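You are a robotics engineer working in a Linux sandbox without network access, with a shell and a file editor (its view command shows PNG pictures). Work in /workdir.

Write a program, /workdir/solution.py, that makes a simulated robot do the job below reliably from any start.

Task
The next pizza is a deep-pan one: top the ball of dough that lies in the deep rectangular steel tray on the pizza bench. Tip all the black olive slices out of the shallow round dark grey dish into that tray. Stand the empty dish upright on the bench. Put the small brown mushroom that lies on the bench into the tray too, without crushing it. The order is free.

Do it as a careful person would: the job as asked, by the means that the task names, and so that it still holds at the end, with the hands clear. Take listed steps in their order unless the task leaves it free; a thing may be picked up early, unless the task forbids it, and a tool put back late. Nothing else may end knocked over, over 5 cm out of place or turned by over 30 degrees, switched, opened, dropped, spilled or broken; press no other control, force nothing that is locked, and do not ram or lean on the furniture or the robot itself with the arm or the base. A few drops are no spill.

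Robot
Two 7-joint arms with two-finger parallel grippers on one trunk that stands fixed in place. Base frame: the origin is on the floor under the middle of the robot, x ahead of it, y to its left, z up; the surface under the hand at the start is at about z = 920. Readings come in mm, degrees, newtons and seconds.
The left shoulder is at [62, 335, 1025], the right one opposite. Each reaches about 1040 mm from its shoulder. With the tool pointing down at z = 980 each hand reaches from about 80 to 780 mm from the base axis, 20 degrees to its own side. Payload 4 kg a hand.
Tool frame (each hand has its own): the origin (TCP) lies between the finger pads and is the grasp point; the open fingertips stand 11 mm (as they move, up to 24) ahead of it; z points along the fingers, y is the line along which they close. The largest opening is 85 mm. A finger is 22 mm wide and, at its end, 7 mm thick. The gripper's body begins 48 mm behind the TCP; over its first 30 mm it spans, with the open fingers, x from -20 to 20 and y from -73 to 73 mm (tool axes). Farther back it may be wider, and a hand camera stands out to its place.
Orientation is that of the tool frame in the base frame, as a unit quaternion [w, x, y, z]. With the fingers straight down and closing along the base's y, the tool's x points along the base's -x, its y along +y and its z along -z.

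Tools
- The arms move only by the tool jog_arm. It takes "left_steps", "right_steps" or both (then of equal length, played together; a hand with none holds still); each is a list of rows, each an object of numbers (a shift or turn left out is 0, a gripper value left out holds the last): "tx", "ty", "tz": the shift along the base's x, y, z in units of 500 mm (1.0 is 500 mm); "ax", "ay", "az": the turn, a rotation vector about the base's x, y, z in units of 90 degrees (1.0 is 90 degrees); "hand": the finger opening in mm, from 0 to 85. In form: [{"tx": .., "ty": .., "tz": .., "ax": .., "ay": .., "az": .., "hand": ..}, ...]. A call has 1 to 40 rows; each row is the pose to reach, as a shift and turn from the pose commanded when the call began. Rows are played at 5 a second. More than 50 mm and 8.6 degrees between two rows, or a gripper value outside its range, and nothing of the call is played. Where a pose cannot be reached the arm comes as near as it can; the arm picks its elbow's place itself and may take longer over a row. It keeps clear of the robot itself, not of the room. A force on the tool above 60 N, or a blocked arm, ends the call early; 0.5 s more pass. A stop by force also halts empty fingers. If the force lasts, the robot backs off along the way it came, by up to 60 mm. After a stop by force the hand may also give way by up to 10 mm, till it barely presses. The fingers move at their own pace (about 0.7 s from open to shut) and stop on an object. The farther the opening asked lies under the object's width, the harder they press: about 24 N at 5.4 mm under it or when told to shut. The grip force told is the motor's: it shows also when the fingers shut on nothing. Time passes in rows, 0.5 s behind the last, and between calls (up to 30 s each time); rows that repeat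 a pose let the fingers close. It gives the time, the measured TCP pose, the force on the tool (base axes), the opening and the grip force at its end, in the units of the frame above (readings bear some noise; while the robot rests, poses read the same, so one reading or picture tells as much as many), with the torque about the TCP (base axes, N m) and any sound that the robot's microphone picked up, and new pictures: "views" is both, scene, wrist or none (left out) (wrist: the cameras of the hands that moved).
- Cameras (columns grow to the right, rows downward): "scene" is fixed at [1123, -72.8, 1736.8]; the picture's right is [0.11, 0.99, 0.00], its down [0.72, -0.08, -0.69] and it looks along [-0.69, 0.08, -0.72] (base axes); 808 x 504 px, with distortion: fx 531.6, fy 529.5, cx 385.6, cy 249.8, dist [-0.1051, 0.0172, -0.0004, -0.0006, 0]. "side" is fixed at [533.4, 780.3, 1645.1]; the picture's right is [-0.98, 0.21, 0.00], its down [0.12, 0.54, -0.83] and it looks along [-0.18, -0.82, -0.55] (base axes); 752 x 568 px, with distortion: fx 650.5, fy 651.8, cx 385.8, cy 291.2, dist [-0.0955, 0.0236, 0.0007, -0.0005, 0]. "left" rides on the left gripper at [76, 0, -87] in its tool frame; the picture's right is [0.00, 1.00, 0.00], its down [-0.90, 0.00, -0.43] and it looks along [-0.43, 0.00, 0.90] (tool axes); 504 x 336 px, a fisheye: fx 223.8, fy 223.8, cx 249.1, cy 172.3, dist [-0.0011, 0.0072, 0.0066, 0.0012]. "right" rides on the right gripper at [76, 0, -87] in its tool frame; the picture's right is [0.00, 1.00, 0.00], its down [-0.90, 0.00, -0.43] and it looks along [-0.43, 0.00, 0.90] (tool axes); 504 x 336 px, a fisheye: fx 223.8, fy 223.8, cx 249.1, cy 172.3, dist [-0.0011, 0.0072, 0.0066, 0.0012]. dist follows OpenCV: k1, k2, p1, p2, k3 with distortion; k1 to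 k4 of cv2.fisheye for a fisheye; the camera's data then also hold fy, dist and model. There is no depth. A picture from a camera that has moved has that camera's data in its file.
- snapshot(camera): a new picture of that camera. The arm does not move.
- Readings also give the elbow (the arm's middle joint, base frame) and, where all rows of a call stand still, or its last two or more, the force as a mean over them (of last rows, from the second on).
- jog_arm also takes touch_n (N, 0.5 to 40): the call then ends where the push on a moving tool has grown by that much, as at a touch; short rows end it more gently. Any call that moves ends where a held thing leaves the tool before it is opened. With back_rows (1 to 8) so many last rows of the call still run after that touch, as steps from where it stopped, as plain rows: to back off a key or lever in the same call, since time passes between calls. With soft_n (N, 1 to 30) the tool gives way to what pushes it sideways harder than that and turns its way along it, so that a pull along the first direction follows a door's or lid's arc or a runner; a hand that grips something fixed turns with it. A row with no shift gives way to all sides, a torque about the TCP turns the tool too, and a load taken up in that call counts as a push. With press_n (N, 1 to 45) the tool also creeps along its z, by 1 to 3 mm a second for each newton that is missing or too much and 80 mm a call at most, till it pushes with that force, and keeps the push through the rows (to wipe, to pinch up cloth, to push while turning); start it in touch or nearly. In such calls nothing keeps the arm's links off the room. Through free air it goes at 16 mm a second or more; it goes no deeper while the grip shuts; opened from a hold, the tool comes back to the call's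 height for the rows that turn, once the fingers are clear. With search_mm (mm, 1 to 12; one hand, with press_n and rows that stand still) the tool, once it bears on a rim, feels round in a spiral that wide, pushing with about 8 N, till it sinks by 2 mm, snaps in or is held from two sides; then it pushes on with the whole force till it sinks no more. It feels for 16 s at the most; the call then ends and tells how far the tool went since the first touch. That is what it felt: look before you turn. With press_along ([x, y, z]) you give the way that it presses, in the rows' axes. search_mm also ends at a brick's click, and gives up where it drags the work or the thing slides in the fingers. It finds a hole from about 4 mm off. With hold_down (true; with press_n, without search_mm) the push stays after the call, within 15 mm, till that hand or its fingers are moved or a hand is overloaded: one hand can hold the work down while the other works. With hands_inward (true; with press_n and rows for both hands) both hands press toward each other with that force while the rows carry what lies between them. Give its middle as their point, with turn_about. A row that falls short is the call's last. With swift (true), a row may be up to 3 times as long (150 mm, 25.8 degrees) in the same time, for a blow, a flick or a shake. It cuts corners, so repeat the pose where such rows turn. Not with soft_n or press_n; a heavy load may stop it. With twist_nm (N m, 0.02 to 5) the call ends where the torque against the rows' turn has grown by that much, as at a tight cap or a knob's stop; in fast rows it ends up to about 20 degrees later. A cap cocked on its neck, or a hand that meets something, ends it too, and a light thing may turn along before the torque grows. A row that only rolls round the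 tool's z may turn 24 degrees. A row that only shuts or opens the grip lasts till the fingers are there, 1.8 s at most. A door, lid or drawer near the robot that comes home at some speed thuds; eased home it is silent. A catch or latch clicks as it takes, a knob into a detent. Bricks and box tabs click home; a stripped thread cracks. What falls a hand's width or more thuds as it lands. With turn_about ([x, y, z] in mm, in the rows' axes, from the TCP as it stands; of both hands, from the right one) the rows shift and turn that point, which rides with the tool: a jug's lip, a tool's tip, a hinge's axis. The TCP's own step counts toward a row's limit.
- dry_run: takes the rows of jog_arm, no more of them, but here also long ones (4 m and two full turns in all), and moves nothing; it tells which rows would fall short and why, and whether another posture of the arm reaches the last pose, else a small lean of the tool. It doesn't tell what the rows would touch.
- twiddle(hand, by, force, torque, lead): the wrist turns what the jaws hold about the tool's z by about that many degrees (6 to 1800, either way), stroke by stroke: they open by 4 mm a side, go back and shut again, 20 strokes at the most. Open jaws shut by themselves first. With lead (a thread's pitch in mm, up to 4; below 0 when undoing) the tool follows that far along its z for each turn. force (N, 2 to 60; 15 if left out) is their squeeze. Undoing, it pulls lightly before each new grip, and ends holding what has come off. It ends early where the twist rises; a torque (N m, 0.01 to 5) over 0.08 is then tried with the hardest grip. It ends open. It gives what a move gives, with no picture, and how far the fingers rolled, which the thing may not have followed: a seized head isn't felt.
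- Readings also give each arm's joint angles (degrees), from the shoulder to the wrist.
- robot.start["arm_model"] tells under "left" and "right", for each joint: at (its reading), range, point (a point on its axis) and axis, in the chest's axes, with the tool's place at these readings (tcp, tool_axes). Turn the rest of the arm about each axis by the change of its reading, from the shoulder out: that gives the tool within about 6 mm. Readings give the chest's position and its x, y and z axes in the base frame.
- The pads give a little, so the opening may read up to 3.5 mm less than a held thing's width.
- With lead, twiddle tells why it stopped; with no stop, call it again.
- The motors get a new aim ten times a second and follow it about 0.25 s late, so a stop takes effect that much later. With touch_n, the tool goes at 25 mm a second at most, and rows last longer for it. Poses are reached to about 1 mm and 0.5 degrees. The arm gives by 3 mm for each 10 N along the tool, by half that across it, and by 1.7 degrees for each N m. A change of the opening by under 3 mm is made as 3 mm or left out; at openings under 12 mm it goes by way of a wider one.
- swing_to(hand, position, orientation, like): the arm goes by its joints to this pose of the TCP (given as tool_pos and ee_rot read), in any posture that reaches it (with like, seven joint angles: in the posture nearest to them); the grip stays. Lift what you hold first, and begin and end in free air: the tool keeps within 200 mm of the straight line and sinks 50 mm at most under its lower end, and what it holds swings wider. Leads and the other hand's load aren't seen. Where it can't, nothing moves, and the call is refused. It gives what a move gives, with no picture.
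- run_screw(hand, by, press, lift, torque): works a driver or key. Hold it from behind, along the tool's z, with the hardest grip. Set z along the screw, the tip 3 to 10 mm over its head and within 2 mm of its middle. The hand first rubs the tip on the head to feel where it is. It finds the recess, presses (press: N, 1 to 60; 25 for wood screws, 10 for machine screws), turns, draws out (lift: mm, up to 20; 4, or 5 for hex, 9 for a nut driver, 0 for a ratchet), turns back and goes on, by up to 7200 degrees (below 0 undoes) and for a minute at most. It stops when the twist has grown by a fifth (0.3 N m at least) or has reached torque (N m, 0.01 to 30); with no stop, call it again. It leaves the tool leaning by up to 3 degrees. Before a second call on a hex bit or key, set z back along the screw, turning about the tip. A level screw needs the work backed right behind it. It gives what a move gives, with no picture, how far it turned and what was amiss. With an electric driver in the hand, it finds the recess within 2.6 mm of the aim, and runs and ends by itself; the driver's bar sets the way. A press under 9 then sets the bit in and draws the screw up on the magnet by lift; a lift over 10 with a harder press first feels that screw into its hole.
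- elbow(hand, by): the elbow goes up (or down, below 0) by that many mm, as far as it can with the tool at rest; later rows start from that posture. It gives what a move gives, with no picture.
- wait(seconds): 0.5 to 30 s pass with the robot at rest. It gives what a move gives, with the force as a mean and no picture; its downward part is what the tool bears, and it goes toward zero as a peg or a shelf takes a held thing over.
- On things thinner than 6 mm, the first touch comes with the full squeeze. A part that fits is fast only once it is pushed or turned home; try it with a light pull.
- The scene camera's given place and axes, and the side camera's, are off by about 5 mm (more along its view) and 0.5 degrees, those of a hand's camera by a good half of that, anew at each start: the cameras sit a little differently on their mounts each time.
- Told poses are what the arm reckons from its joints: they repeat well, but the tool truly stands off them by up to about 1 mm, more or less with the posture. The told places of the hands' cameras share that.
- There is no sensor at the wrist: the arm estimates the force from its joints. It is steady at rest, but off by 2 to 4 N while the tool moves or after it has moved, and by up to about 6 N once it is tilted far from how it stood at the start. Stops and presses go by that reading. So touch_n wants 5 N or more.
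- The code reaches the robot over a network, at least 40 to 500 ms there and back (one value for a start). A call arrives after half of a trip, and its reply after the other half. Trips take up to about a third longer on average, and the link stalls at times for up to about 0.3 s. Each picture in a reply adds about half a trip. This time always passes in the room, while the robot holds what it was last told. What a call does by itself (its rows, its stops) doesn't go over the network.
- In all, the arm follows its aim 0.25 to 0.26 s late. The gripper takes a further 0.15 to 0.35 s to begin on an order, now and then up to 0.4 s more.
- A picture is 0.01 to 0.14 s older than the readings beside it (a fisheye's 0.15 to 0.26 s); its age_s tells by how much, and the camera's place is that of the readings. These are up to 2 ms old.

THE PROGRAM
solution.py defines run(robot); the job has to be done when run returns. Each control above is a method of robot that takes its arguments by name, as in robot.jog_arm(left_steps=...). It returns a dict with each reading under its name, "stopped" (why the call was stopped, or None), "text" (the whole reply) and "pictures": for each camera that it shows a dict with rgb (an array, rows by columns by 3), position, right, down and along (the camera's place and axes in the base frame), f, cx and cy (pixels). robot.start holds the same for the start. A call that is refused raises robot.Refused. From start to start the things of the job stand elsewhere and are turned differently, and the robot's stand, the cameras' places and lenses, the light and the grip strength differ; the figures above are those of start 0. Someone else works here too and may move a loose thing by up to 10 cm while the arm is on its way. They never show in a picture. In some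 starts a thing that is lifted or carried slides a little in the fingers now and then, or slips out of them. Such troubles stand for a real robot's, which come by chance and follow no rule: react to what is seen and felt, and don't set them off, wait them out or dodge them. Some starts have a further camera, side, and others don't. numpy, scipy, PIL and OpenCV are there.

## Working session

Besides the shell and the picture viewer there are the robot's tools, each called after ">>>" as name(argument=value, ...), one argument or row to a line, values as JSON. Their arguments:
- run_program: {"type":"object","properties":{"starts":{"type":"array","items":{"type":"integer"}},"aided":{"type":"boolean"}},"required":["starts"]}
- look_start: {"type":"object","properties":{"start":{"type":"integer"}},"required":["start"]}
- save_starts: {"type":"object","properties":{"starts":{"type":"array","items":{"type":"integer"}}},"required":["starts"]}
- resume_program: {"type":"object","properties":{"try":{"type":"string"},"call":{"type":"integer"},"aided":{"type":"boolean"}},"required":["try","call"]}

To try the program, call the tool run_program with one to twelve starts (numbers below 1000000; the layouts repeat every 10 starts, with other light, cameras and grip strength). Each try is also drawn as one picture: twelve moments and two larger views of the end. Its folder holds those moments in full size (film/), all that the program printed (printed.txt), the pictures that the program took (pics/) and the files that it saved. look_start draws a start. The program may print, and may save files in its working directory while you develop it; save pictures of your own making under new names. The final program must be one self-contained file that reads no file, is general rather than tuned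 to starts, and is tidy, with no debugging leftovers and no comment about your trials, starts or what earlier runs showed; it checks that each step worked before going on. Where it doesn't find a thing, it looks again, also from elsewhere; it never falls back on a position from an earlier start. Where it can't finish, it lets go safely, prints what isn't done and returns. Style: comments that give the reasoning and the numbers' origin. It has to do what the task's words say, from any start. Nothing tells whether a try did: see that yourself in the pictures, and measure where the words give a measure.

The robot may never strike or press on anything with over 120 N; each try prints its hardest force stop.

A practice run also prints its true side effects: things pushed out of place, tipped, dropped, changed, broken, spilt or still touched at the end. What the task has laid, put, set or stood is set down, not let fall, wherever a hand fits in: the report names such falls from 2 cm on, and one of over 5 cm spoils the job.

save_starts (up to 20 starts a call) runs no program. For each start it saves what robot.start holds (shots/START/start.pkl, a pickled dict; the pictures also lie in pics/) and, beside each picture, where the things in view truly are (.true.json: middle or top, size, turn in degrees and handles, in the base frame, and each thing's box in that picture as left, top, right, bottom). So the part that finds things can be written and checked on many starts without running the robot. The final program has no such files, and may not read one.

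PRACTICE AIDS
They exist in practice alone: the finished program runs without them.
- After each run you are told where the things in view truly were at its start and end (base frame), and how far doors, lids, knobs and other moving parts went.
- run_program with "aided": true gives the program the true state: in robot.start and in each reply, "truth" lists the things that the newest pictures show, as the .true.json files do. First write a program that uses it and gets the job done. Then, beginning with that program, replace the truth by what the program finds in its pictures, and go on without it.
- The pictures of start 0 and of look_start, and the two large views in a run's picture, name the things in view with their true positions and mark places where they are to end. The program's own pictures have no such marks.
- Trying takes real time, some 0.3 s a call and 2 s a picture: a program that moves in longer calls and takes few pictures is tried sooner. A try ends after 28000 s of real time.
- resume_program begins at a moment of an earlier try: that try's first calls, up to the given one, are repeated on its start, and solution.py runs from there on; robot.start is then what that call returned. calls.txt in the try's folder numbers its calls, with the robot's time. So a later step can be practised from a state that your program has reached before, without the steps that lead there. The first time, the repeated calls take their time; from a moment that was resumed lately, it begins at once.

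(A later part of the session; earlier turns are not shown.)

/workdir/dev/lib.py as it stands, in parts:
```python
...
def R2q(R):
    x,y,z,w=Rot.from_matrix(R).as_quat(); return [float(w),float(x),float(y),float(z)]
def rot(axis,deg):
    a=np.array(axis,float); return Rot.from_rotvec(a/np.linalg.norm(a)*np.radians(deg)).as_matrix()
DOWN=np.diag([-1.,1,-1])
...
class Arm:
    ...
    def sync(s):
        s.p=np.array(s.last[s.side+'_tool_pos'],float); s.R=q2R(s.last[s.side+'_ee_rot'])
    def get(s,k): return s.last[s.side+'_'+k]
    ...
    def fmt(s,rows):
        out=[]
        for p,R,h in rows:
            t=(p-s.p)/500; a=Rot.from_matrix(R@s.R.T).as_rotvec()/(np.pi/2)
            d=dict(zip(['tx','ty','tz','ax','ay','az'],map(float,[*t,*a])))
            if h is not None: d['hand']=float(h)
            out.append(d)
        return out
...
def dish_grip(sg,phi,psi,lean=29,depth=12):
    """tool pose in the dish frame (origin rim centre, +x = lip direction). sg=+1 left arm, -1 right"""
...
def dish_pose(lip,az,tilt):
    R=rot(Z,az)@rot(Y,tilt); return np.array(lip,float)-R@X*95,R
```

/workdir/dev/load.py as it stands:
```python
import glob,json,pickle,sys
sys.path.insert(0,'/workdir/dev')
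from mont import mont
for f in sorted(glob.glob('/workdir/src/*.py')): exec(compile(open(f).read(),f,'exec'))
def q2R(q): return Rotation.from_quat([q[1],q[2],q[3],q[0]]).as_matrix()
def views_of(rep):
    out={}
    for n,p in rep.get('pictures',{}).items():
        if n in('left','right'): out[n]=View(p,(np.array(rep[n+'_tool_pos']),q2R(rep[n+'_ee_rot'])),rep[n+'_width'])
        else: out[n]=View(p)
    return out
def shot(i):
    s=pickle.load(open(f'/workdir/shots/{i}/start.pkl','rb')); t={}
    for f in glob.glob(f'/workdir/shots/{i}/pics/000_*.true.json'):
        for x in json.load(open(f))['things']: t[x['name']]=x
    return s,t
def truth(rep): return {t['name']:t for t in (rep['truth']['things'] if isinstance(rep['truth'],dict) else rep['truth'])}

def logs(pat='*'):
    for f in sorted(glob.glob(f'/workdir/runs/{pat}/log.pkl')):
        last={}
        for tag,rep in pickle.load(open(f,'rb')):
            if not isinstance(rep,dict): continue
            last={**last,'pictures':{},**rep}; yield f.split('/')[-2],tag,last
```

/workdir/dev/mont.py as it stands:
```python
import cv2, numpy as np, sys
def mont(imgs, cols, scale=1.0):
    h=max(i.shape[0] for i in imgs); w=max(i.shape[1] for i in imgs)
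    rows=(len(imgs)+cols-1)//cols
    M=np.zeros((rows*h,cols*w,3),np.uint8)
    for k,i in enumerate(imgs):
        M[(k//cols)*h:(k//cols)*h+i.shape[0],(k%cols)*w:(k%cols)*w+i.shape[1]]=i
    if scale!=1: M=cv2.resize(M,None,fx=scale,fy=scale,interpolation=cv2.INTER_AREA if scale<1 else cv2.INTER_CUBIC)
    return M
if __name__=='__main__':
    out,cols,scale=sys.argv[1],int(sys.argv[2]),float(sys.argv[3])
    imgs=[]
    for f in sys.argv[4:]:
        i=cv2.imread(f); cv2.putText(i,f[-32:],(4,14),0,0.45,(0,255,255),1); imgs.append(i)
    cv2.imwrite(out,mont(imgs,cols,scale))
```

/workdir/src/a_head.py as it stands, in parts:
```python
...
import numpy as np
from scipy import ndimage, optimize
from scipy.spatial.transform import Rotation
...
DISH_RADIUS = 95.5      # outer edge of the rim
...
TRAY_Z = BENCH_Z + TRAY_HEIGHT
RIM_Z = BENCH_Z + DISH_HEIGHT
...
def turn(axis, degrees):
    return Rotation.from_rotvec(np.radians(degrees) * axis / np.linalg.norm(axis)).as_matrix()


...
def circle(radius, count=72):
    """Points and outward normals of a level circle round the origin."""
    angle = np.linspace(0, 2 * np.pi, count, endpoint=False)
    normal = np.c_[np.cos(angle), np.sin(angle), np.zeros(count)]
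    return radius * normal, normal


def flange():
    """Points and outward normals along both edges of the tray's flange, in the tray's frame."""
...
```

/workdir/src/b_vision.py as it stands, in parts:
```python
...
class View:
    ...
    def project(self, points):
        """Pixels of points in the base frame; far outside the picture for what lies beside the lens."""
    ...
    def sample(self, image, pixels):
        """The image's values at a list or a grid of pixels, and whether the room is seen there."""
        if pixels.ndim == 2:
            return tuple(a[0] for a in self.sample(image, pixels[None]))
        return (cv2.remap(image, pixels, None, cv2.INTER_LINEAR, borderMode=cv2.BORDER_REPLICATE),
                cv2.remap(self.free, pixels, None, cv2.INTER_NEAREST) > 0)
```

View /workdir/v/a.png

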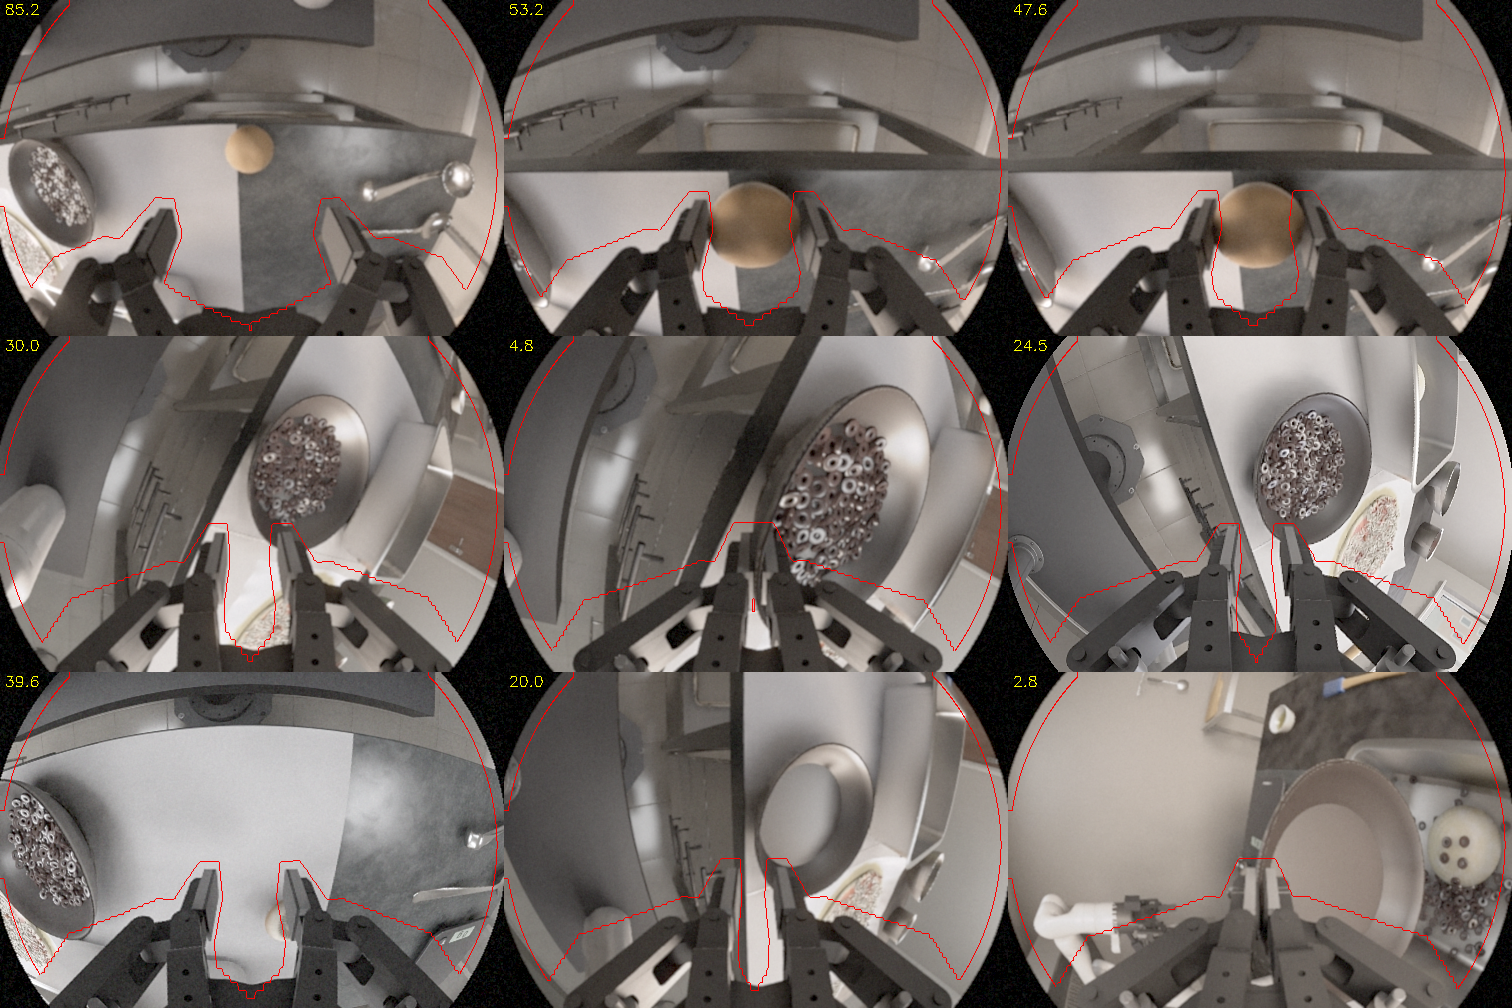

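```bash
cd /workdir; cat >> src/b_vision.py <<'EOF'

    def error(self, point):
        """How far off this camera may put a point: the task's figures for its mount, plus a pixel."""
        mount, slant = (3.0, 0.005) if self.tool is not None else (7.0, 0.009)
        return mount + np.linalg.norm(point - self.position) * (slant + 1 / self.camera["f"])


def level_grid(middle, reach, height, cell):
    steps = [np.arange(-r, r + cell / 2, cell) for r in np.broadcast_to(reach, 2)]
    return np.stack(np.meshgrid(middle[0] + steps[0], middle[1] + steps[1], height, indexing="ij"), -1)[:, :, 0]


def outline_match(view, grid, outline, yaws):
    """For each yaw and cell: the share of an outline laid there that falls on edges running along it.

    Edges count by their direction alone, since steel is now lighter and now darker than what is
    behind it. A direction is kept as a complex number of twice its angle, which drops its sign."""
    cell = grid[1, 0, 0] - grid[0, 0, 0]
    pixels = view.project(grid)
    slope, seen = view.sample(view.slope, pixels)
    by_x, by_y = ((slope * step).sum(axis=2) for step in np.gradient(pixels, axis=(0, 1)))
    strength = (slope ** 2).sum(axis=2)
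    field = seen * strength / (strength + EDGE ** 2) * np.exp(2j * np.arctan2(by_y, by_x))
    shape = [fft.next_fast_len(n) for n in field.shape]
    spectrum = fft.fft2(ndimage.gaussian_filter(field, 0.7).astype(np.complex64), shape)
    for yaw in yaws:
        points, normals = (a @ turn(Z, yaw).T for a in outline)
        stencil = np.zeros(shape, np.complex64)
        np.add.at(stencil, tuple(np.rint(points[:, :2] / cell).astype(int).T), (normals @ [1, 1j, 0]) ** 2)
        yield fft.ifft2(spectrum * fft.fft2(stencil).conj()).real[:len(field), :field.shape[1]] / len(points)


def ring_mean(values, seen, cell, inner, outer, unseen=0.0):
    """Round each cell, the mean of what is seen between two radii; tends to `unseen` where little is."""
    steps = cell * np.arange(-int(outer / cell), int(outer / cell) + 1)
    radius = np.hypot(*np.meshgrid(steps, steps))
    ring = ((inner <= radius) & (radius <= outer)).astype(np.float32)
    total, share = (cv2.filter2D(a.astype(np.float32), -1, ring / ring.sum(), borderType=cv2.BORDER_CONSTANT)
                    for a in ((values - unseen) * seen, seen))
    return unseen + total / np.maximum(share, 0.6)
EOF
sed -i 's/from scipy import ndimage, optimize/from scipy import fft, ndimage, optimize/' src/a_head.py
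cat > dev/t3.py <<'EOF'
from load import *
import load,time
EDGE=load.EDGE=float(sys.argv[1])
def peak(m,g,c,r,inside=True):
    d=np.hypot(g[...,0]-c[0],g[...,1]-c[1]); k=(d<r) if inside else (d>r)
    mm=np.where(k,m,-9); i=np.unravel_index(mm.argmax(),mm.shape); return mm.max(),g[i[-2:]][:2],i[0]
R=[]
for i in range(0,40,1):
    s,t=shot(i); V=views_of(s); line=f'{i:2d} '; l2='   '; row=[]
    for n in('scene','side','left','right'):
        v=V[n]; c=np.array(t['stoneware dish']['centre'][:2])
        g=level_grid((550,0),(520,720),RIM_Z,3)
        m=np.array(list(outline_match(v,g,circle(DISH_RADIUS-1,180),[0])))
        a,p,_=peak(m,g,c,25); b,q,_=peak(m,g,c,40,False)
        line+=f'| {a:.2f} {b:.2f} {(p-c)[0]:+3.0f}{(p-c)[1]:+3.0f} '; row+=[a,b]
        c=np.array(t['dough tray']['centre'][:2]); g=level_grid((550,0),(520,720),TRAY_Z,4); yaws=np.arange(1.5,180,3) if i%4==0 else [88.5]
        m=np.array(list(outline_match(v,g,flange(),yaws)))
        a,p,y=peak(m,g,c,25); b,q,_=peak(m,g,c,50,False)
        l2+=f'| {a:.2f} {b:.2f} {(p-c)[0]:+3.0f}{(p-c)[1]:+3.0f} '; row+=[a,b]
    R.append(row)
    if len(sys.argv)>2: print(line,l2)
print(np.mean(R,0).round(2))
EOF
cd dev; time python3 t3.py 0.03 v; python3 t3.py 0.015; python3 t3.py 0.06
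```

```text
 0 | 0.66 0.39 -19 -4 | 0.72 0.67  +5 +2 | 0.80 0.44  -1 +2 | 0.77 0.40  -1 +2     | 0.48 0.29 -14 -2 | 0.64 0.35  +6 +2 | 0.38 0.32  -6 +6 | 0.38 0.33  -6 +2 
 1 | 0.78 0.36 -11 -7 | 0.71 0.36  +4 -1 | 0.88 0.32  -2 +2 | 0.85 0.41  -2 -4     | 0.67 0.43 -12 -6 | 0.64 0.38  +0 +2 | 0.54 0.35  +0 -2 | 0.48 0.33  -4 -2 
 2 | 0.75 0.66 +15 +6 | 0.70 0.33  -6 +0 | 0.75 0.39  -3 +3 | 0.68 0.31  -6 -9     | 0.64 0.36 +12 +4 | 0.49 0.32  +0 +0 | 0.34 0.35  -8 -4 | 0.15 0.19 -16-16 
 3 | 0.69 0.72  -1-15 | 0.69 0.40  -7 +3 | 0.85 0.37  -1 -3 | 0.82 0.49  -7 +0     | 0.62 0.36  +2-12 | 0.51 0.33  -6 +0 | 0.43 0.36  +2 -4 | 0.43 0.31  -6 +0 
 4 | 0.73 0.37  -2 -8 | 0.66 0.70  -5 -8 | 0.89 0.41  -2 +1 | 0.83 0.42  -2 +1     | 0.55 0.36  -2 -8 | 0.56 0.33  -2 -4 | 0.38 0.36  -2 +0 | 0.39 0.31  -6 +0 
 5 | 0.70 0.62 -16 +0 | 0.69 0.36  +2 +0 | 0.90 0.37  +2 +0 | 0.74 0.32  -1 +0     | 0.69 0.42 -14 +0 | 0.57 0.41  +2 +0 | 0.42 0.38  -2 +0 | 0.25 0.15  -2 +0 
 6 | 0.75 0.72  -5+15 | 0.79 0.41  -5-15 | 0.90 0.36  -2 +0 | 0.88 0.46  +1 -3     | 0.60 0.34  -8+16 | 0.66 0.38  -8-16 | 0.47 0.32  -4 -4 | 0.46 0.29  +0 +0 
 7 | 0.73 0.51  -3+14 | 0.67 0.43  -9 -4 | 0.91 0.43  -3 -4 | 0.88 0.44  +0 -4     | 0.55 0.33  -4+20 | 0.49 0.32  -8 -4 | 0.45 0.33  -4 -8 | 0.48 0.29  -4 -4 
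 8 | 0.63 0.34  -4 -7 | 0.77 0.67  +2 +2 | 0.89 0.38  +5 +2 | 0.90 0.44  +2 -1     | 0.59 0.37  -6 -6 | 0.56 0.34  +2 -2 | 0.47 0.34  +6 -2 | 0.37 0.35  +2 +2 
 9 | 0.76 0.77  +6 -5 | 0.74 0.52  +3 +4 | 0.78 0.36  -9 -5 | 0.75 0.31  -3 -2     | 0.60 0.39  +4 -6 | 0.66 0.37  +4 +2 | 0.36 0.42  -8 -6 | 0.18 0.19  -8-10 
10 | 0.75 0.44  +2+11 | 0.77 0.37  -1 +2 | 0.79 0.44  -1 +2 | 0.81 0.43  -1 +2     | 0.59 0.38  +2 +6 | 0.63 0.38  -2 -2 | 0.41 0.36  -2 -2 | 0.41 0.30  -2 +2 
11 | 0.59 0.37 -11 -1 | 0.64 0.62  +4 +2 | 0.92 0.36  +1 +2 | 0.83 0.45  -2 +2     | 0.47 0.33  +0 -2 | 0.61 0.36  +8 +2 | 0.54 0.34  +0 -2 | 0.41 0.29 -12 +6 
12 | 0.69 0.40  -9 +9 | 0.74 0.46  +6 +3 | 0.78 0.37  -6 +3 | 0.84 0.43  +0 +0     | 0.48 0.30  -8+12 | 0.53 0.33  +4 +4 | 0.33 0.36  -8 -4 | 0.39 0.31  +4 +0 
13 | 0.70 0.38  +5 +3 | 0.70 0.43  +2 +3 | 0.90 0.35  -1 +3 | 0.88 0.46  -1 -3     | 0.59 0.37  +2 +0 | 0.49 0.30  +2 +4 | 0.44 0.39  -6 +0 | 0.42 0.29  -2 -4 
14 | 0.76 0.34  -8 -2 | 0.78 0.37  +7 -2 | 0.89 0.39  -2 +1 | 0.77 0.30  -5 -2     | 0.55 0.35  -6 +0 | 0.58 0.37  +2 -4 | 0.26 0.38  -6 +0 | 0.26 0.16  -6 +8 
15 | 0.70 0.74  -4-18 | 0.66 0.34  -1 -3 | 0.86 0.35  -4 +3 | 0.85 0.44  -4 +0     | 0.61 0.34  -2-16 | 0.59 0.32  -2 -4 | 0.42 0.32  -6 +4 | 0.38 0.28  +2 +0 
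16 | 0.72 0.35  -2 +9 | 0.72 0.67  +4 +3 | 0.89 0.36  -5 +3 | 0.81 0.40  -2 +3     | 0.50 0.34  +0 +4 | 0.59 0.35  +0 +4 | 0.53 0.33  -8 -4 | 0.50 0.35  -4 +0 
17 | 0.71 0.42  +3 -1 | 0.67 0.39  -6 -4 | 0.81 0.35  -3 -1 | 0.65 0.34  +0 -1     | 0.56 0.31  +4 +0 | 0.56 0.32  -4 -4 | 0.50 0.33  +0 +4 | 0.28 0.17  +0 -4 
18 | 0.60 0.29  +2 +5 | 0.73 0.41  -4 -1 | 0.87 0.39  -1 +2 | 0.91 0.44  +2 +2     | 0.49 0.29  -2 +2 | 0.54 0.36  -6 -2 | 0.41 0.31  -6 -2 | 0.49 0.32  +2 +2 
19 | 0.76 0.42  -6 -5 | 0.72 0.56  -6 +1 | 0.81 0.35  -3 +4 | 0.93 0.46  +3 -2     | 0.50 0.31  -4 -6 | 0.64 0.34  -4 -2 | 0.32 0.37  -4 +2 | 0.31 0.30  +0 -2 
20 | 0.69 0.38  -1-10 | 0.63 0.42  +5 +2 | 0.78 0.38  -4 -1 | 0.83 0.44  -4 +2     | 0.60 0.40  -2-10 | 0.62 0.35  +6 +2 | 0.42 0.34 -10 -2 | 0.44 0.37  -6 +6 
21 | 0.77 0.36 +19-16 | 0.72 0.79  +4 -4 | 0.85 0.41  -2 -1 | 0.79 0.40  -2 +2     | 0.60 0.40 +16-18 | 0.70 0.41  +0 -2 | 0.53 0.32  +0 -2 | 0.47 0.37  +0 +2 
22 | 0.73 0.78  +6 +6 | 0.75 0.41  +0 -3 | 0.76 0.39  +3 -3 | 0.77 0.32  +0 +0     | 0.62 0.32  +4 +4 | 0.54 0.36  +0 -4 | 0.33 0.39  +4 +0 | 0.14 0.22  +0 +4 
23 | 0.61 0.69  -4-15 | 0.68 0.40  -1 -6 | 0.88 0.42  -1 +0 | 0.86 0.46  -1 -3     | 0.60 0.34  +2-16 | 0.58 0.35  -2 -8 | 0.43 0.37  -2 -4 | 0.39 0.32  -2 -4 
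24 | 0.72 0.80  +7 +7 | 0.80 0.36  +4 -5 | 0.86 0.41  -2 -2 | 0.88 0.43  -5 -2     | 0.64 0.38 +10 +8 | 0.65 0.41  +2 -8 | 0.40 0.34 -10 -4 | 0.42 0.35 -10 +4 
25 | 0.70 0.37 +14 +3 | 0.70 0.70  +2 +0 | 0.89 0.36  -4 +0 | 0.89 0.47  -4 +0     | 0.45 0.27 +10 +0 | 0.68 0.35  +2 +0 | 0.42 0.35  -6 +0 | 0.42 0.33 -10 +0 
26 | 0.74 0.41 +10 -6 | 0.65 0.70  +1 +0 | 0.88 0.37  -2 +3 | 0.82 0.50  -5 +3     | 0.52 0.36  +8-12 | 0.65 0.35  +4 +0 | 0.53 0.35  -4 +0 | 0.47 0.39  -4 +0 
27 | 0.69 0.45  +0 +2 | 0.76 0.37  +0 +5 | 0.90 0.44  -6 +2 | 0.51 0.26  +0 +2     | 0.63 0.35  +0 +0 | 0.54 0.33  +0 +4 | 0.46 0.33  -8 +0 | 0.30 0.20  +0 +4 
28 | 0.68 0.37 -16 -4 | 0.69 0.80  -1 +8 | 0.90 0.38  -4 +2 | 0.95 0.43  -4 -1     | 0.54 0.31 -10 -2 | 0.65 0.36  +2 +6 | 0.47 0.37 -10 -2 | 0.42 0.39  -6 -2 
29 | 0.74 0.79  +0 +4 | 0.77 0.36  -3 +4 | 0.73 0.33  -6 +1 | 0.68 0.41  +0 +1     | 0.69 0.46  -4 +6 | 0.53 0.35  -4 +2 | 0.32 0.39  -8 -2 | 0.30 0.27  +8 -2 
30 | 0.68 0.41  -4 -7 | 0.64 0.43  -4 -1 | 0.83 0.41  -1 +5 | 0.77 0.45  -1 -4     | 0.51 0.33  -2 -6 | 0.62 0.37  -6 +2 | 0.40 0.34  -6 +2 | 0.42 0.28  +2 -6 
31 | 0.77 0.39  -8 -1 | 0.73 0.39  -5 -4 | 0.86 0.36  +1 -1 | 0.87 0.43  +1 -1     | 0.58 0.37 -12 -2 | 0.43 0.31  -8 -6 | 0.54 0.35  +0 -2 | 0.50 0.34  -4 -2 
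32 | 0.73 0.46  +3 -6 | 0.68 0.36  +3 -3 | 0.70 0.35  -6 +6 | 0.84 0.45  -3 -3     | 0.55 0.37  +4 -4 | 0.64 0.46  +0 -4 | 0.16 0.41  -8 +0 | 0.34 0.29  -4 +0 
33 | 0.72 0.76  -7 -9 | 0.64 0.41  -7 -3 | 0.92 0.38  -1 +0 | 0.93 0.45  -1 +0     | 0.56 0.34  -6 -8 | 0.58 0.33 -10 -4 | 0.38 0.34  -2 +0 | 0.44 0.30  -6 +0 
34 | 0.63 0.74  +4-14 | 0.75 0.42  -5+10 | 0.89 0.33  -5 +1 | 0.79 0.32  -5 -8     | 0.60 0.39  +6-12 | 0.64 0.42  -6 +8 | 0.43 0.39 -10 -4 | 0.24 0.14 -10-12 
35 | 0.77 0.46  +5 +3 | 0.73 0.77  +2 +9 | 0.93 0.37  -1 +3 | 0.93 0.45  -4 -3     | 0.47 0.34  +6 -4 | 0.60 0.34  +2 +8 | 0.39 0.38  -6 +0 | 0.41 0.29  -2 +0 
36 | 0.64 0.79  +7 -6 | 0.78 0.67  +1 -3 | 0.81 0.33  +1 +0 | 0.82 0.43  -2 -3     | 0.59 0.36 +12 -4 | 0.53 0.35  +4 -4 | 0.55 0.34  +0 +0 | 0.51 0.33  -4 -4 
37 | 0.79 0.83 +12 +2 | 0.70 0.36  +3 +2 | 0.86 0.34  -3 -4 | 0.63 0.31  -9 -7     | 0.69 0.37 +12 +0 | 0.58 0.38  +0 +0 | 0.51 0.33  +0 -8 | 0.28 0.17 -12-16 
38 | 0.74 0.71  +2 +5 | 0.81 0.46  +2 -4 | 0.91 0.40  -1 +2 | 0.91 0.42  -4 +2     | 0.57 0.37  -2+10 | 0.62 0.40  +2 -6 | 0.44 0.35  -6 -2 | 0.45 0.32  -6 +2 
39 | 0.71 0.82  +6 +7 | 0.70 0.63  +6 -8 | 0.65 0.39  -3 -5 | 0.86 0.46  -3 +1     | 0.63 0.37  +8 +6 | 0.70 0.38  +8-10 | 0.33 0.40  +0 -2 | 0.30 0.32  -8 -2 
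[0.71 0.53 0.57 0.35 0.71 0.49 0.59 0.36 0.85 0.38 0.42 0.36 0.82 0.41
 0.38 0.29]
[0.75 0.58 0.65 0.41 0.75 0.55 0.67 0.42 0.88 0.44 0.47 0.4  0.85 0.45
 0.41 0.35]
[0.63 0.46 0.45 0.28 0.64 0.41 0.47 0.28 0.76 0.31 0.34 0.29 0.74 0.33
 0.31 0.23]
real	0m24.890s
user	0m24.268s
sys	0m0.970s
```

```bash
cd /workdir/dev; cat > t4.py <<'EOF'
from load import *
import load
load.EDGE=0.03
data=[]
for i in range(0,40,2):
    s,t=shot(i); V=views_of(s)
    for n in V: data.append((n,V[n],t))
for f,tag,rep in logs():
    if tag in('pre','look','overtray','above','') and rep['pictures'] and 'truth' in rep:
        t=truth(rep)
        for n,v in views_of(rep).items():
            if n in('left','right'): data.append(('close',v,t))
def run(name,outl,z,yaws,cell,minscore):
    o={}
    for n,v,t in data:
        if name not in t or t[name]['tilt']>0: continue
        c=np.array(t[name]['centre'][:2]); g=level_grid(c,200 if 'tray' in name else 130,z,cell)
        m=np.array(list(outline_match(v,g,outl,yaws)))[0]; m[np.hypot(*np.moveaxis(g[...,:2]-c,-1,0))>22]=-1
        i=np.unravel_index(m.argmax(),m.shape); d=g[i][:2]-c; u=c-v.position[:2]; u/=np.linalg.norm(u)
        if m.max()>minscore: o.setdefault({'left':'hand','right':'hand','scene':'fix','side':'fix'}.get(n,n),[]).append([m.max(),d@u,d[0],d[1]])
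    return ' | '.join(f"{n} n={len(a)} s={np.mean(a,0)[0]:.3f} away={np.mean(a,0)[1]:+.1f} dx={np.mean(a,0)[2]:+.1f}±{np.std(a,0)[2]:.1f} dy={np.mean(a,0)[3]:+.1f}±{np.std(a,0)[3]:.1f}" for n,a in o.items())
for z in (962,964,966):
  for r in (92,93.5,95,96.5): print(z,r,run('stoneware dish',circle(r,180),z,[0],1.5,.3))
for z,do,w in ((1020,0,15),(1017,0,15),(1014,0,15),(1017,1.5,15),(1017,-1.5,15),(1017,0,12),(1017,0,18),(1017,0,21),(1017,0,0)):
    load.TRAY_HALF=np.array([162.5,132.5])+do; load.TRAY_FLANGE=w
    print(z,do,w,run('dough tray',flange(),z,[90],2,.25))
EOF
python3 t4.py
```

```text
962 92 fix n=40 s=0.599 away=+1.6 dx=+0.0±7.4 dy=-1.7±8.1 | hand n=40 s=0.755 away=-1.9 dx=-1.6±3.2 dy=-0.5±3.2 | close n=28 s=0.546 away=+3.0 dx=+3.1±4.7 dy=-0.9±5.3
962 93.5 fix n=40 s=0.692 away=+1.8 dx=-1.3±6.9 dy=-0.4±6.8 | hand n=40 s=0.840 away=-1.5 dx=-1.5±2.8 dy=+0.1±3.1 | close n=28 s=0.578 away=+3.7 dx=+4.0±3.5 dy=-0.2±5.0
962 95 fix n=40 s=0.813 away=+3.0 dx=-2.5±6.5 dy=-0.7±6.6 | hand n=40 s=0.898 away=-0.4 dx=-1.0±2.7 dy=+0.3±2.4 | close n=28 s=0.605 away=+3.4 dx=+3.3±2.6 dy=-0.4±3.9
962 96.5 fix n=40 s=0.843 away=+3.4 dx=-2.6±6.6 dy=-0.6±6.4 | hand n=40 s=0.907 away=+0.4 dx=-0.4±2.7 dy=-0.2±2.5 | close n=28 s=0.613 away=+2.7 dx=+2.3±4.3 dy=-0.9±3.9
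964 92 fix n=40 s=0.611 away=-0.5 dx=+0.9±7.4 dy=-1.2±7.5 | hand n=40 s=0.790 away=-3.2 dx=-2.3±2.9 dy=-0.2±3.9 | close n=28 s=0.568 away=+1.3 dx=+2.2±3.8 dy=+0.9±4.4
964 93.5 fix n=40 s=0.712 away=+0.5 dx=-0.6±6.8 dy=-0.4±6.7 | hand n=40 s=0.863 away=-2.5 dx=-2.1±2.8 dy=+0.6±3.2 | close n=28 s=0.596 away=+1.6 dx=+2.3±3.1 dy=+0.8±3.7
964 95 fix n=40 s=0.825 away=+1.4 dx=-1.6±6.4 dy=-0.3±6.4 | hand n=40 s=0.905 away=-1.3 dx=-1.3±2.7 dy=+0.6±2.5 | close n=28 s=0.608 away=+0.1 dx=+0.4±4.1 dy=+0.4±3.7
964 96.5 fix n=40 s=0.840 away=+1.7 dx=-1.6±6.6 dy=-0.4±6.4 | hand n=40 s=0.901 away=-0.3 dx=-0.6±2.8 dy=-0.2±2.2 | close n=28 s=0.607 away=+0.6 dx=+0.4±4.3 dy=-0.1±3.8
966 92 fix n=40 s=0.623 away=-2.2 dx=+1.8±7.0 dy=-0.5±8.0 | hand n=40 s=0.821 away=-4.1 dx=-2.7±2.9 dy=+0.5±4.5 | close n=28 s=0.590 away=-0.7 dx=+0.6±3.5 dy=+2.2±3.4
966 93.5 fix n=40 s=0.734 away=-1.2 dx=+0.4±6.5 dy=+0.0±7.0 | hand n=40 s=0.884 away=-3.2 dx=-2.6±2.8 dy=+1.1±3.3 | close n=28 s=0.605 away=-1.3 dx=-0.6±3.6 dy=+1.4±3.5
966 95 fix n=40 s=0.833 away=-0.5 dx=-0.4±6.1 dy=+0.1±6.7 | hand n=40 s=0.906 away=-2.1 dx=-1.7±2.7 dy=+0.5±2.9 | close n=28 s=0.606 away=-1.9 dx=-1.3±4.8 dy=+1.2±3.6
966 96.5 fix n=40 s=0.837 away=-0.1 dx=-0.5±6.2 dy=-0.1±6.5 | hand n=40 s=0.886 away=-1.3 dx=-1.3±2.8 dy=-0.2±2.6 | close n=28 s=0.585 away=-2.0 dx=-2.0±5.0 dy=+0.4±4.2
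1020 0 15 fix n=40 s=0.712 away=-1.1 dx=+0.2±5.6 dy=-0.9±6.6 | hand n=37 s=0.472 away=-3.6 dx=-3.9±3.7 dy=-0.1±3.0 | close n=24 s=0.472 away=-5.9 dx=-6.0±10.0 dy=+2.2±5.1
1017 0 15 fix n=40 s=0.703 away=+1.3 dx=-0.5±6.4 dy=-0.8±6.1 | hand n=37 s=0.476 away=-0.7 dx=-1.3±3.8 dy=+0.5±3.3 | close n=24 s=0.511 away=+2.4 dx=+2.2±10.3 dy=+0.8±6.3
1014 0 15 fix n=40 s=0.687 away=+3.6 dx=-1.0±6.5 dy=-1.4±6.7 | hand n=37 s=0.467 away=+2.3 dx=+1.5±3.8 dy=+0.6±4.2 | close n=25 s=0.503 away=+10.1 dx=+9.8±10.3 dy=-2.2±7.6
1017 1.5 15 fix n=40 s=0.685 away=+1.7 dx=-0.4±6.0 dy=-1.4±6.7 | hand n=37 s=0.463 away=+0.5 dx=-0.4±3.8 dy=-0.4±3.7 | close n=24 s=0.496 away=+2.3 dx=+2.2±11.7 dy=+1.8±5.7
1017 -1.5 15 fix n=40 s=0.638 away=+0.6 dx=+0.1±6.6 dy=-1.4±6.5 | hand n=37 s=0.461 away=-1.7 dx=-2.1±4.1 dy=+0.2±3.9 | close n=24 s=0.512 away=+2.1 dx=+1.9±9.8 dy=-1.1±6.7
1017 0 12 fix n=40 s=0.728 away=+1.7 dx=-0.5±6.4 dy=-0.8±6.5 | hand n=37 s=0.470 away=-0.3 dx=-1.0±3.9 dy=+0.9±3.4 | close n=24 s=0.508 away=+1.5 dx=+1.3±12.0 dy=+1.5±5.9
1017 0 18 fix n=40 s=0.564 away=+1.1 dx=+1.9±6.2 dy=-2.6±7.1 | hand n=36 s=0.447 away=-1.6 dx=-1.9±4.1 dy=-1.4±2.4 | close n=24 s=0.491 away=+1.7 dx=+1.4±10.2 dy=-1.8±7.1
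1017 0 21 fix n=40 s=0.503 away=+0.3 dx=+2.2±7.4 dy=-2.2±8.1 | hand n=35 s=0.421 away=-1.3 dx=-1.3±6.7 dy=-1.9±2.6 | close n=24 s=0.474 away=+2.5 dx=+2.2±9.2 dy=-3.0±7.2
1017 0 0 fix n=40 s=0.750 away=+1.4 dx=+0.2±6.0 dy=-1.1±6.0 | hand n=37 s=0.495 away=+0.7 dx=+0.2±6.6 dy=-0.3±3.1 | close n=24 s=0.496 away=+2.5 dx=+2.5±10.2 dy=+0.3±7.8
```

```bash
cd /workdir/dev; cat > t5.py <<'EOF'
from load import *
im=[];seen=set()
for f,tag,rep in logs():
    if tag in('pre','at','shut','') and 'right' in rep['pictures'] and 'truth' in rep and (f,tag) not in seen:
        seen.add((f,tag)); t=truth(rep)['stoneware dish']; v=views_of(rep)['right']
        a,r=np.meshgrid(np.radians(np.arange(0,360,.5)),np.arange(75,115,.4))
        P=np.stack([t['centre'][0]+r*np.cos(a),t['centre'][1]+r*np.sin(a),0*a+965],-1)
        o,s=v.sample((255*(v.camera['rgb'][:,:,::-1]/255)**0.6).astype(np.uint8),v.project(P)); o[~s]//=2
        o[int((96-75)/.4),::6]=(0,0,255); cv2.putText(o,f+tag+str(t['tilt']),(4,14),0,.5,(0,255,255),1); im.append(o)
cv2.imwrite('/workdir/v/a.png',mont(im,2))
EOF
python3 t5.py
```

```text
(no output)
```

View /workdir/v/a.png

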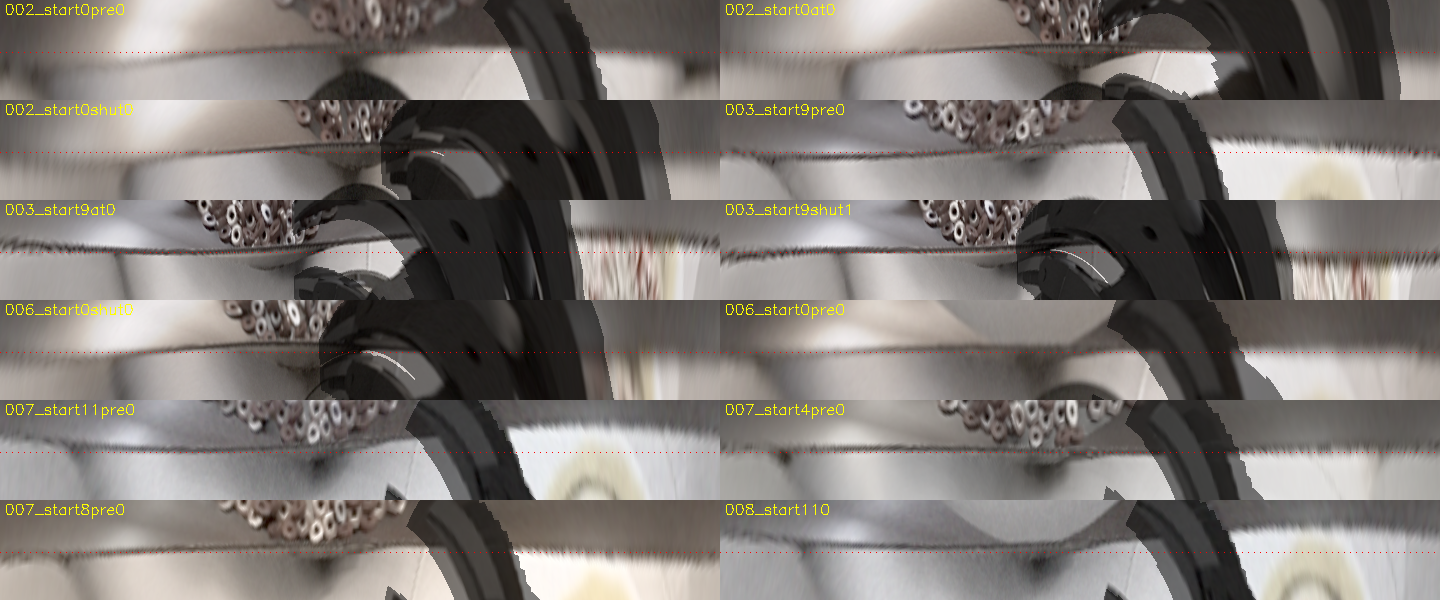

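```bash
cd /workdir/dev; cat > t6.py <<'EOF'
from load import *
for i in range(40):
    s,t=shot(i); print(i,s['chest position'],s['left_tool_pos'],np.round(s['left_joint angles']),s['right_tool_pos'],np.round(s['right_joint angles']))
print(s['arm_model']['right'], s.keys())
EOF
python3 t6.py
cat > e6.py <<'EOF'
def show(r): print({k:v for k,v in r.items() if k not in('pictures','truth','text')}); print('TEXT',r['text'][:700],'\n')
def main(robot,log):
    A=Arm(robot,'right',log)
    gp,gR=dish_grip(-1,140,0)
    R=rot(Z,-40); g,R0=np.array([400,-63,966.])+R@gp,R@gR
    way=[(np.array([350,-150,1150.]),DOWN,None),(g-R0[:,2]*110,R0,None),(g,R0,None)]
    for tilt,z,az in ((25,1065,35),(60,1020,60),(90,1015,70),(120,1020,75)):
        p,Rd=dish_pose([650,20,z],-az,tilt); way.append((p+Rd@gp,Rd@gR,None))
    show(robot.dry_run(right_steps=A.fmt(way)))
    show(robot.dry_run(right_steps=A.fmt([(np.array([900,0,1300.]),DOWN,None)])))
    show(robot.dry_run(right_steps=A.fmt([(np.array([60,0,1100.]),DOWN,None)])))
    show(robot.swing_to(hand='right',position=[340.,-300.,1200.],orientation=R2q(DOWN),like=[25,5,-5,60,0,115,150]))
    A.last=robot.wait(seconds=0.5); A.sync()
    show(robot.dry_run(right_steps=A.fmt(way)))
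    for k in range(8):
        r=robot.wait(seconds=0.5); print(r['left_finger_force'],r['right_finger_force'],r['left_width'],r['right_ft_force'])
    try: show(robot.swing_to(hand='right',position=[1340.,-300.,1200.],orientation=R2q(DOWN)))
    except robot.Refused as e: print('REFUSED',e)
    show(robot.snapshot(camera='side'))
EOF
cat lib.py e6.py > ../solution.py
```

```text
0 [0.0, -0.1, 1024.6] [332.0, 176.2, 1270.1] [ 25.   4.  -5.  60.   0. 116. 150.] [335.3, -170.5, 1270.8] [ 23.   5.  -8.  59.   1. 116. 149.]
1 [-0.1, 0.1, 1024.9] [353.6, 129.0, 1271.1] [ 32.  10.  -3.  53.   0. 117. 145.] [350.4, -136.7, 1271.1] [ 29.  10.  -6.  54.   1. 116. 146.]
2 [0.1, 0.1, 1024.9] [348.2, 143.1, 1270.8] [ 26.   9.  -8.  55.   2. 116. 146.] [373.8, -335.1, 1128.7] [-108.  -18.  -80.   90.  -18.   93. -153.]
3 [0.1, -0.1, 1024.8] [341.4, 157.9, 1271.1] [ 27.   7.  -5.  57.   1. 116. 148.] [352.5, -131.5, 1271.0] [ 30.  10.  -5.  53.   1. 117. 145.]
4 [0.1, -0.1, 1024.7] [332.6, 175.3, 1271.2] [ 28.   4.  -1.  60.   0. 116. 151.] [349.0, -139.9, 1271.0] [ 28.   9.  -6.  55.   1. 116. 146.]
5 [0.0, 0.2, 1024.7] [344.7, 150.7, 1271.6] [ 27.   8.  -7.  56.   1. 116. 147.] [373.3, -335.4, 1128.8] [ 81.  -7.  74.  93.   7.  89. 173.]
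6 [-0.1, -0.2, 1024.8] [328.4, 183.2, 1271.1] [ 28.   3.  -1.  61.   0. 116. 152.] [345.5, -148.2, 1270.9] [ 27.   8.  -7.  56.   1. 116. 147.]
7 [0.1, -0.1, 1024.8] [309.1, 214.2, 1271.7] [ 56.  -2.  30.  66.   1. 115. 154.] [352.1, -132.2, 1270.9] [ 28.  10.  -9.  53.   2. 117. 144.]
8 [0.2, 0.1, 1024.7] [358.6, 116.0, 1270.8] [ 33.  12.  -4.  51.   1. 117. 143.] [331.8, -176.0, 1271.6] [ 27.   4.  -2.  60.   0. 116. 151.]
9 [-0.0, 0.1, 1024.8] [334.4, 172.3, 1271.1] [ 23.   5.  -8.  60.   1. 116. 150.] [373.7, -336.0, 1129.3] [-108.  -18.  -80.   90.  -18.   93. -153.]
10 [0.0, -0.1, 1024.8] [343.2, 154.2, 1270.7] [ 25.   7.  -9.  57.   1. 116. 147.] [335.3, -170.9, 1271.0] [ 26.   5.  -4.  59.   0. 116. 150.]
11 [-0.1, 0.0, 1024.7] [360.8, 107.2, 1270.8] [ 30.  14. -10.  49.   3. 117. 142.] [335.5, -170.6, 1271.3] [ 26.   5.  -4.  60.   0. 116. 150.]
12 [0.1, 0.1, 1024.8] [341.6, 157.7, 1271.2] [ 29.   7.  -3.  58.   0. 116. 148.] [363.0, -96.2, 1270.2] [ 37.  14.  -1.  48.   0. 118. 142.]
13 [-0.2, 0.0, 1024.8] [354.2, 129.6, 1270.8] [ 32.  10.  -4.  53.   1. 117. 145.] [352.3, -133.0, 1270.5] [ 30.  10.  -6.  54.   1. 116. 145.]
14 [0.0, 0.0, 1024.8] [321.2, 195.2, 1271.5] [ 28.   1.   1.  63.  -0. 115. 153.] [373.8, -335.6, 1129.2] [105. -28.  70.  93.  26.  97. 146.]
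15 [-0.1, -0.0, 1024.8] [336.2, 169.0, 1270.9] [ 29.   5.  -1.  59.   0. 116. 150.] [346.4, -146.7, 1270.9] [ 27.   8.  -8.  56.   1. 116. 146.]
16 [0.1, 0.1, 1024.9] [338.4, 163.0, 1270.5] [ 28.   6.  -3.  58.   0. 116. 149.] [351.8, -133.0, 1271.5] [ 30.  10.  -6.  54.   1. 117. 145.]
17 [0.0, -0.0, 1024.8] [340.2, 160.5, 1270.9] [ 23.   6. -10.  58.   1. 116. 148.] [373.7, -335.9, 1129.1] [ 81.  -7.  74.  93.   7.  89. 173.]
18 [0.2, -0.1, 1024.8] [343.3, 156.3, 1271.1] [ 25.   7.  -8.  57.   1. 116. 147.] [357.3, -118.8, 1271.1] [ 32.  12.  -5.  51.   1. 117. 144.]
19 [-0.1, -0.0, 1024.8] [330.6, 179.9, 1271.2] [ 25.   4.  -4.  61.   0. 116. 151.] [362.2, -101.0, 1270.3] [ 37.  14.  -1.  49.   0. 118. 143.]
20 [-0.1, -0.1, 1024.9] [346.7, 145.5, 1271.0] [ 24.   8. -11.  55.   2. 116. 146.] [356.4, -119.7, 1270.7] [ 32.  12.  -4.  51.   1. 117. 144.]
21 [-0.1, -0.1, 1024.8] [340.4, 159.7, 1271.1] [ 26.   6.  -7.  58.   1. 116. 148.] [338.2, -164.5, 1271.2] [ 21.   6. -11.  58.   1. 116. 148.]
22 [0.1, -0.1, 1024.8] [344.8, 150.7, 1271.0] [ 28.   8.  -5.  56.   1. 116. 147.] [373.4, -335.7, 1129.2] [ 81.  -7.  74.  93.   7.  89. 173.]
23 [0.0, -0.3, 1024.8] [349.0, 140.1, 1270.3] [ 25.   9. -12.  54.   2. 116. 145.] [342.5, -155.9, 1271.0] [ 27.   7.  -6.  57.   1. 116. 148.]
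24 [-0.1, 0.1, 1024.9] [326.0, 186.8, 1271.1] [ 25.   3.  -3.  62.   0. 116. 152.] [361.5, -103.2, 1270.2] [ 36.  14.  -1.  49.   0. 118. 143.]
25 [-0.1, 0.1, 1024.7] [343.8, 152.3, 1271.1] [ 32.   7.   0.  57.   0. 116. 148.] [358.9, -113.3, 1270.6] [ 32.  13.  -5.  50.   1. 117. 143.]
26 [0.0, 0.0, 1024.9] [354.7, 124.1, 1270.5] [ 27.  11. -12.  52.   3. 117. 143.] [337.6, -165.8, 1270.9] [ 21.   6. -11.  58.   1. 116. 148.]
27 [0.1, 0.0, 1024.8] [308.8, 214.1, 1270.4] [ 38.  -2.  12.  66.   0. 116. 155.] [373.5, -335.5, 1129.2] [105. -28.  70.  93.  26.  97. 146.]
28 [0.0, 0.0, 1024.9] [355.0, 125.4, 1271.1] [ 26.  11. -13.  52.   3. 117. 143.] [344.3, -151.2, 1270.9] [ 26.   8.  -8.  56.   1. 116. 147.]
29 [-0.1, -0.0, 1024.8] [327.4, 185.1, 1270.9] [ 27.   3.  -1.  62.   0. 116. 152.] [359.6, -108.1, 1271.4] [ 30.  13. -10.  49.   3. 118. 141.]
30 [0.0, 0.0, 1024.8] [337.7, 165.3, 1270.8] [ 23.   6.  -9.  58.   1. 116. 149.] [343.9, -151.8, 1270.9] [ 27.   7.  -6.  57.   1. 116. 147.]
31 [-0.0, 0.1, 1024.7] [360.1, 108.7, 1270.9] [ 27.  14. -14.  49.   4. 117. 141.] [354.7, -126.9, 1270.8] [ 31.  11.  -5.  52.   1. 117. 145.]
32 [-0.2, 0.1, 1024.9] [322.7, 192.9, 1270.7] [ 29.   2.   2.  63.   0. 116. 153.] [350.5, -135.9, 1271.6] [ 28.  10.  -8.  54.   2. 116. 145.]
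33 [0.0, -0.1, 1024.8] [348.2, 144.3, 1270.6] [ 25.   9. -10.  55.   2. 116. 146.] [358.0, -116.8, 1270.5] [ 33.  12.  -3.  51.   1. 117. 144.]
34 [-0.1, 0.1, 1024.8] [340.1, 159.3, 1270.7] [ 26.   6.  -7.  58.   1. 116. 148.] [373.3, -335.1, 1129.1] [-108.  -18.  -80.   90.  -18.   93. -153.]
35 [0.1, -0.0, 1024.8] [336.4, 168.1, 1270.7] [ 26.   5.  -4.  59.   0. 116. 150.] [351.1, -133.5, 1270.9] [ 28.  10.  -8.  54.   2. 117. 145.]
36 [0.0, -0.1, 1024.9] [342.0, 157.6, 1271.1] [ 22.   7. -12.  57.   2. 116. 147.] [359.2, -111.9, 1270.9] [ 27.  13. -14.  50.   4. 118. 141.]
37 [-0.0, 0.1, 1025.0] [343.1, 156.0, 1271.2] [ 23.   7. -10.  57.   1. 116. 147.] [373.5, -335.4, 1129.1] [ 81.  -7.  74.  93.   7.  89. 173.]
38 [0.2, -0.1, 1024.8] [345.4, 149.0, 1270.9] [ 25.   8. -10.  56.   2. 116. 146.] [350.0, -136.7, 1271.1] [ 28.  10.  -8.  54.   2. 117. 145.]
39 [-0.1, -0.1, 1024.9] [333.3, 173.5, 1271.4] [ 20.   5. -11.  60.   1. 116. 150.] [359.0, -111.4, 1270.8] [ 27.  13. -14.  50.   4. 117. 141.]
{'at': [27.09, 13.19, -13.85, 49.65, 3.49, 117.45, 141.04], 'range': [[-175.0, 175.0], [-126.0, 126.0], [-175.0, 175.0], [2.0, 145.0], [-175.0, 175.0], [-117.0, 117.0], [-175.0, 175.0]], 'point': [[60.0, -330.0, -128.4], [62.4, -334.8, 0.0], [108.1, -318.6, 204.8], [146.7, -291.9, 410.0], [286.3, -170.8, 506.6], [359.3, -111.6, 555.4], [359.2, -111.3, 388.0]], 'axis': [[0.0, 0.0, 1.0], [-0.4554, 0.8903, 0.0], [-0.2031, -0.1039, -0.9736], [-0.6497, 0.7583, 0.0546], [-0.6898, -0.5578, -0.4615], [-0.629, 0.7774, 0.0006], [-0.0002, -0.0008, 1.0]], 'slides': [False, False, False, False, False, False, False], 'tcp': [359.2, -111.2, 245.9], 'tool_axes': [[-1.0, -0.0003, -0.0002], [-0.0003, 1.0, 0.0008], [0.0002, 0.0008, -1.0]]} dict_keys(['stopped', 'text', 'time_s', 'left_tool_pos',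 'left_ee_rot', 'left_ft_force', 'left_moment', 'left_width', 'left_finger_force', 'left_joint angles', 'left_elbow', 'right_tool_pos', 'right_ee_rot', 'right_ft_force', 'right_moment', 'right_width', 'right_finger_force', 'right_joint angles', 'right_elbow', 'chest position', 'chest axes', 'pictures', 'arm_model'])
```

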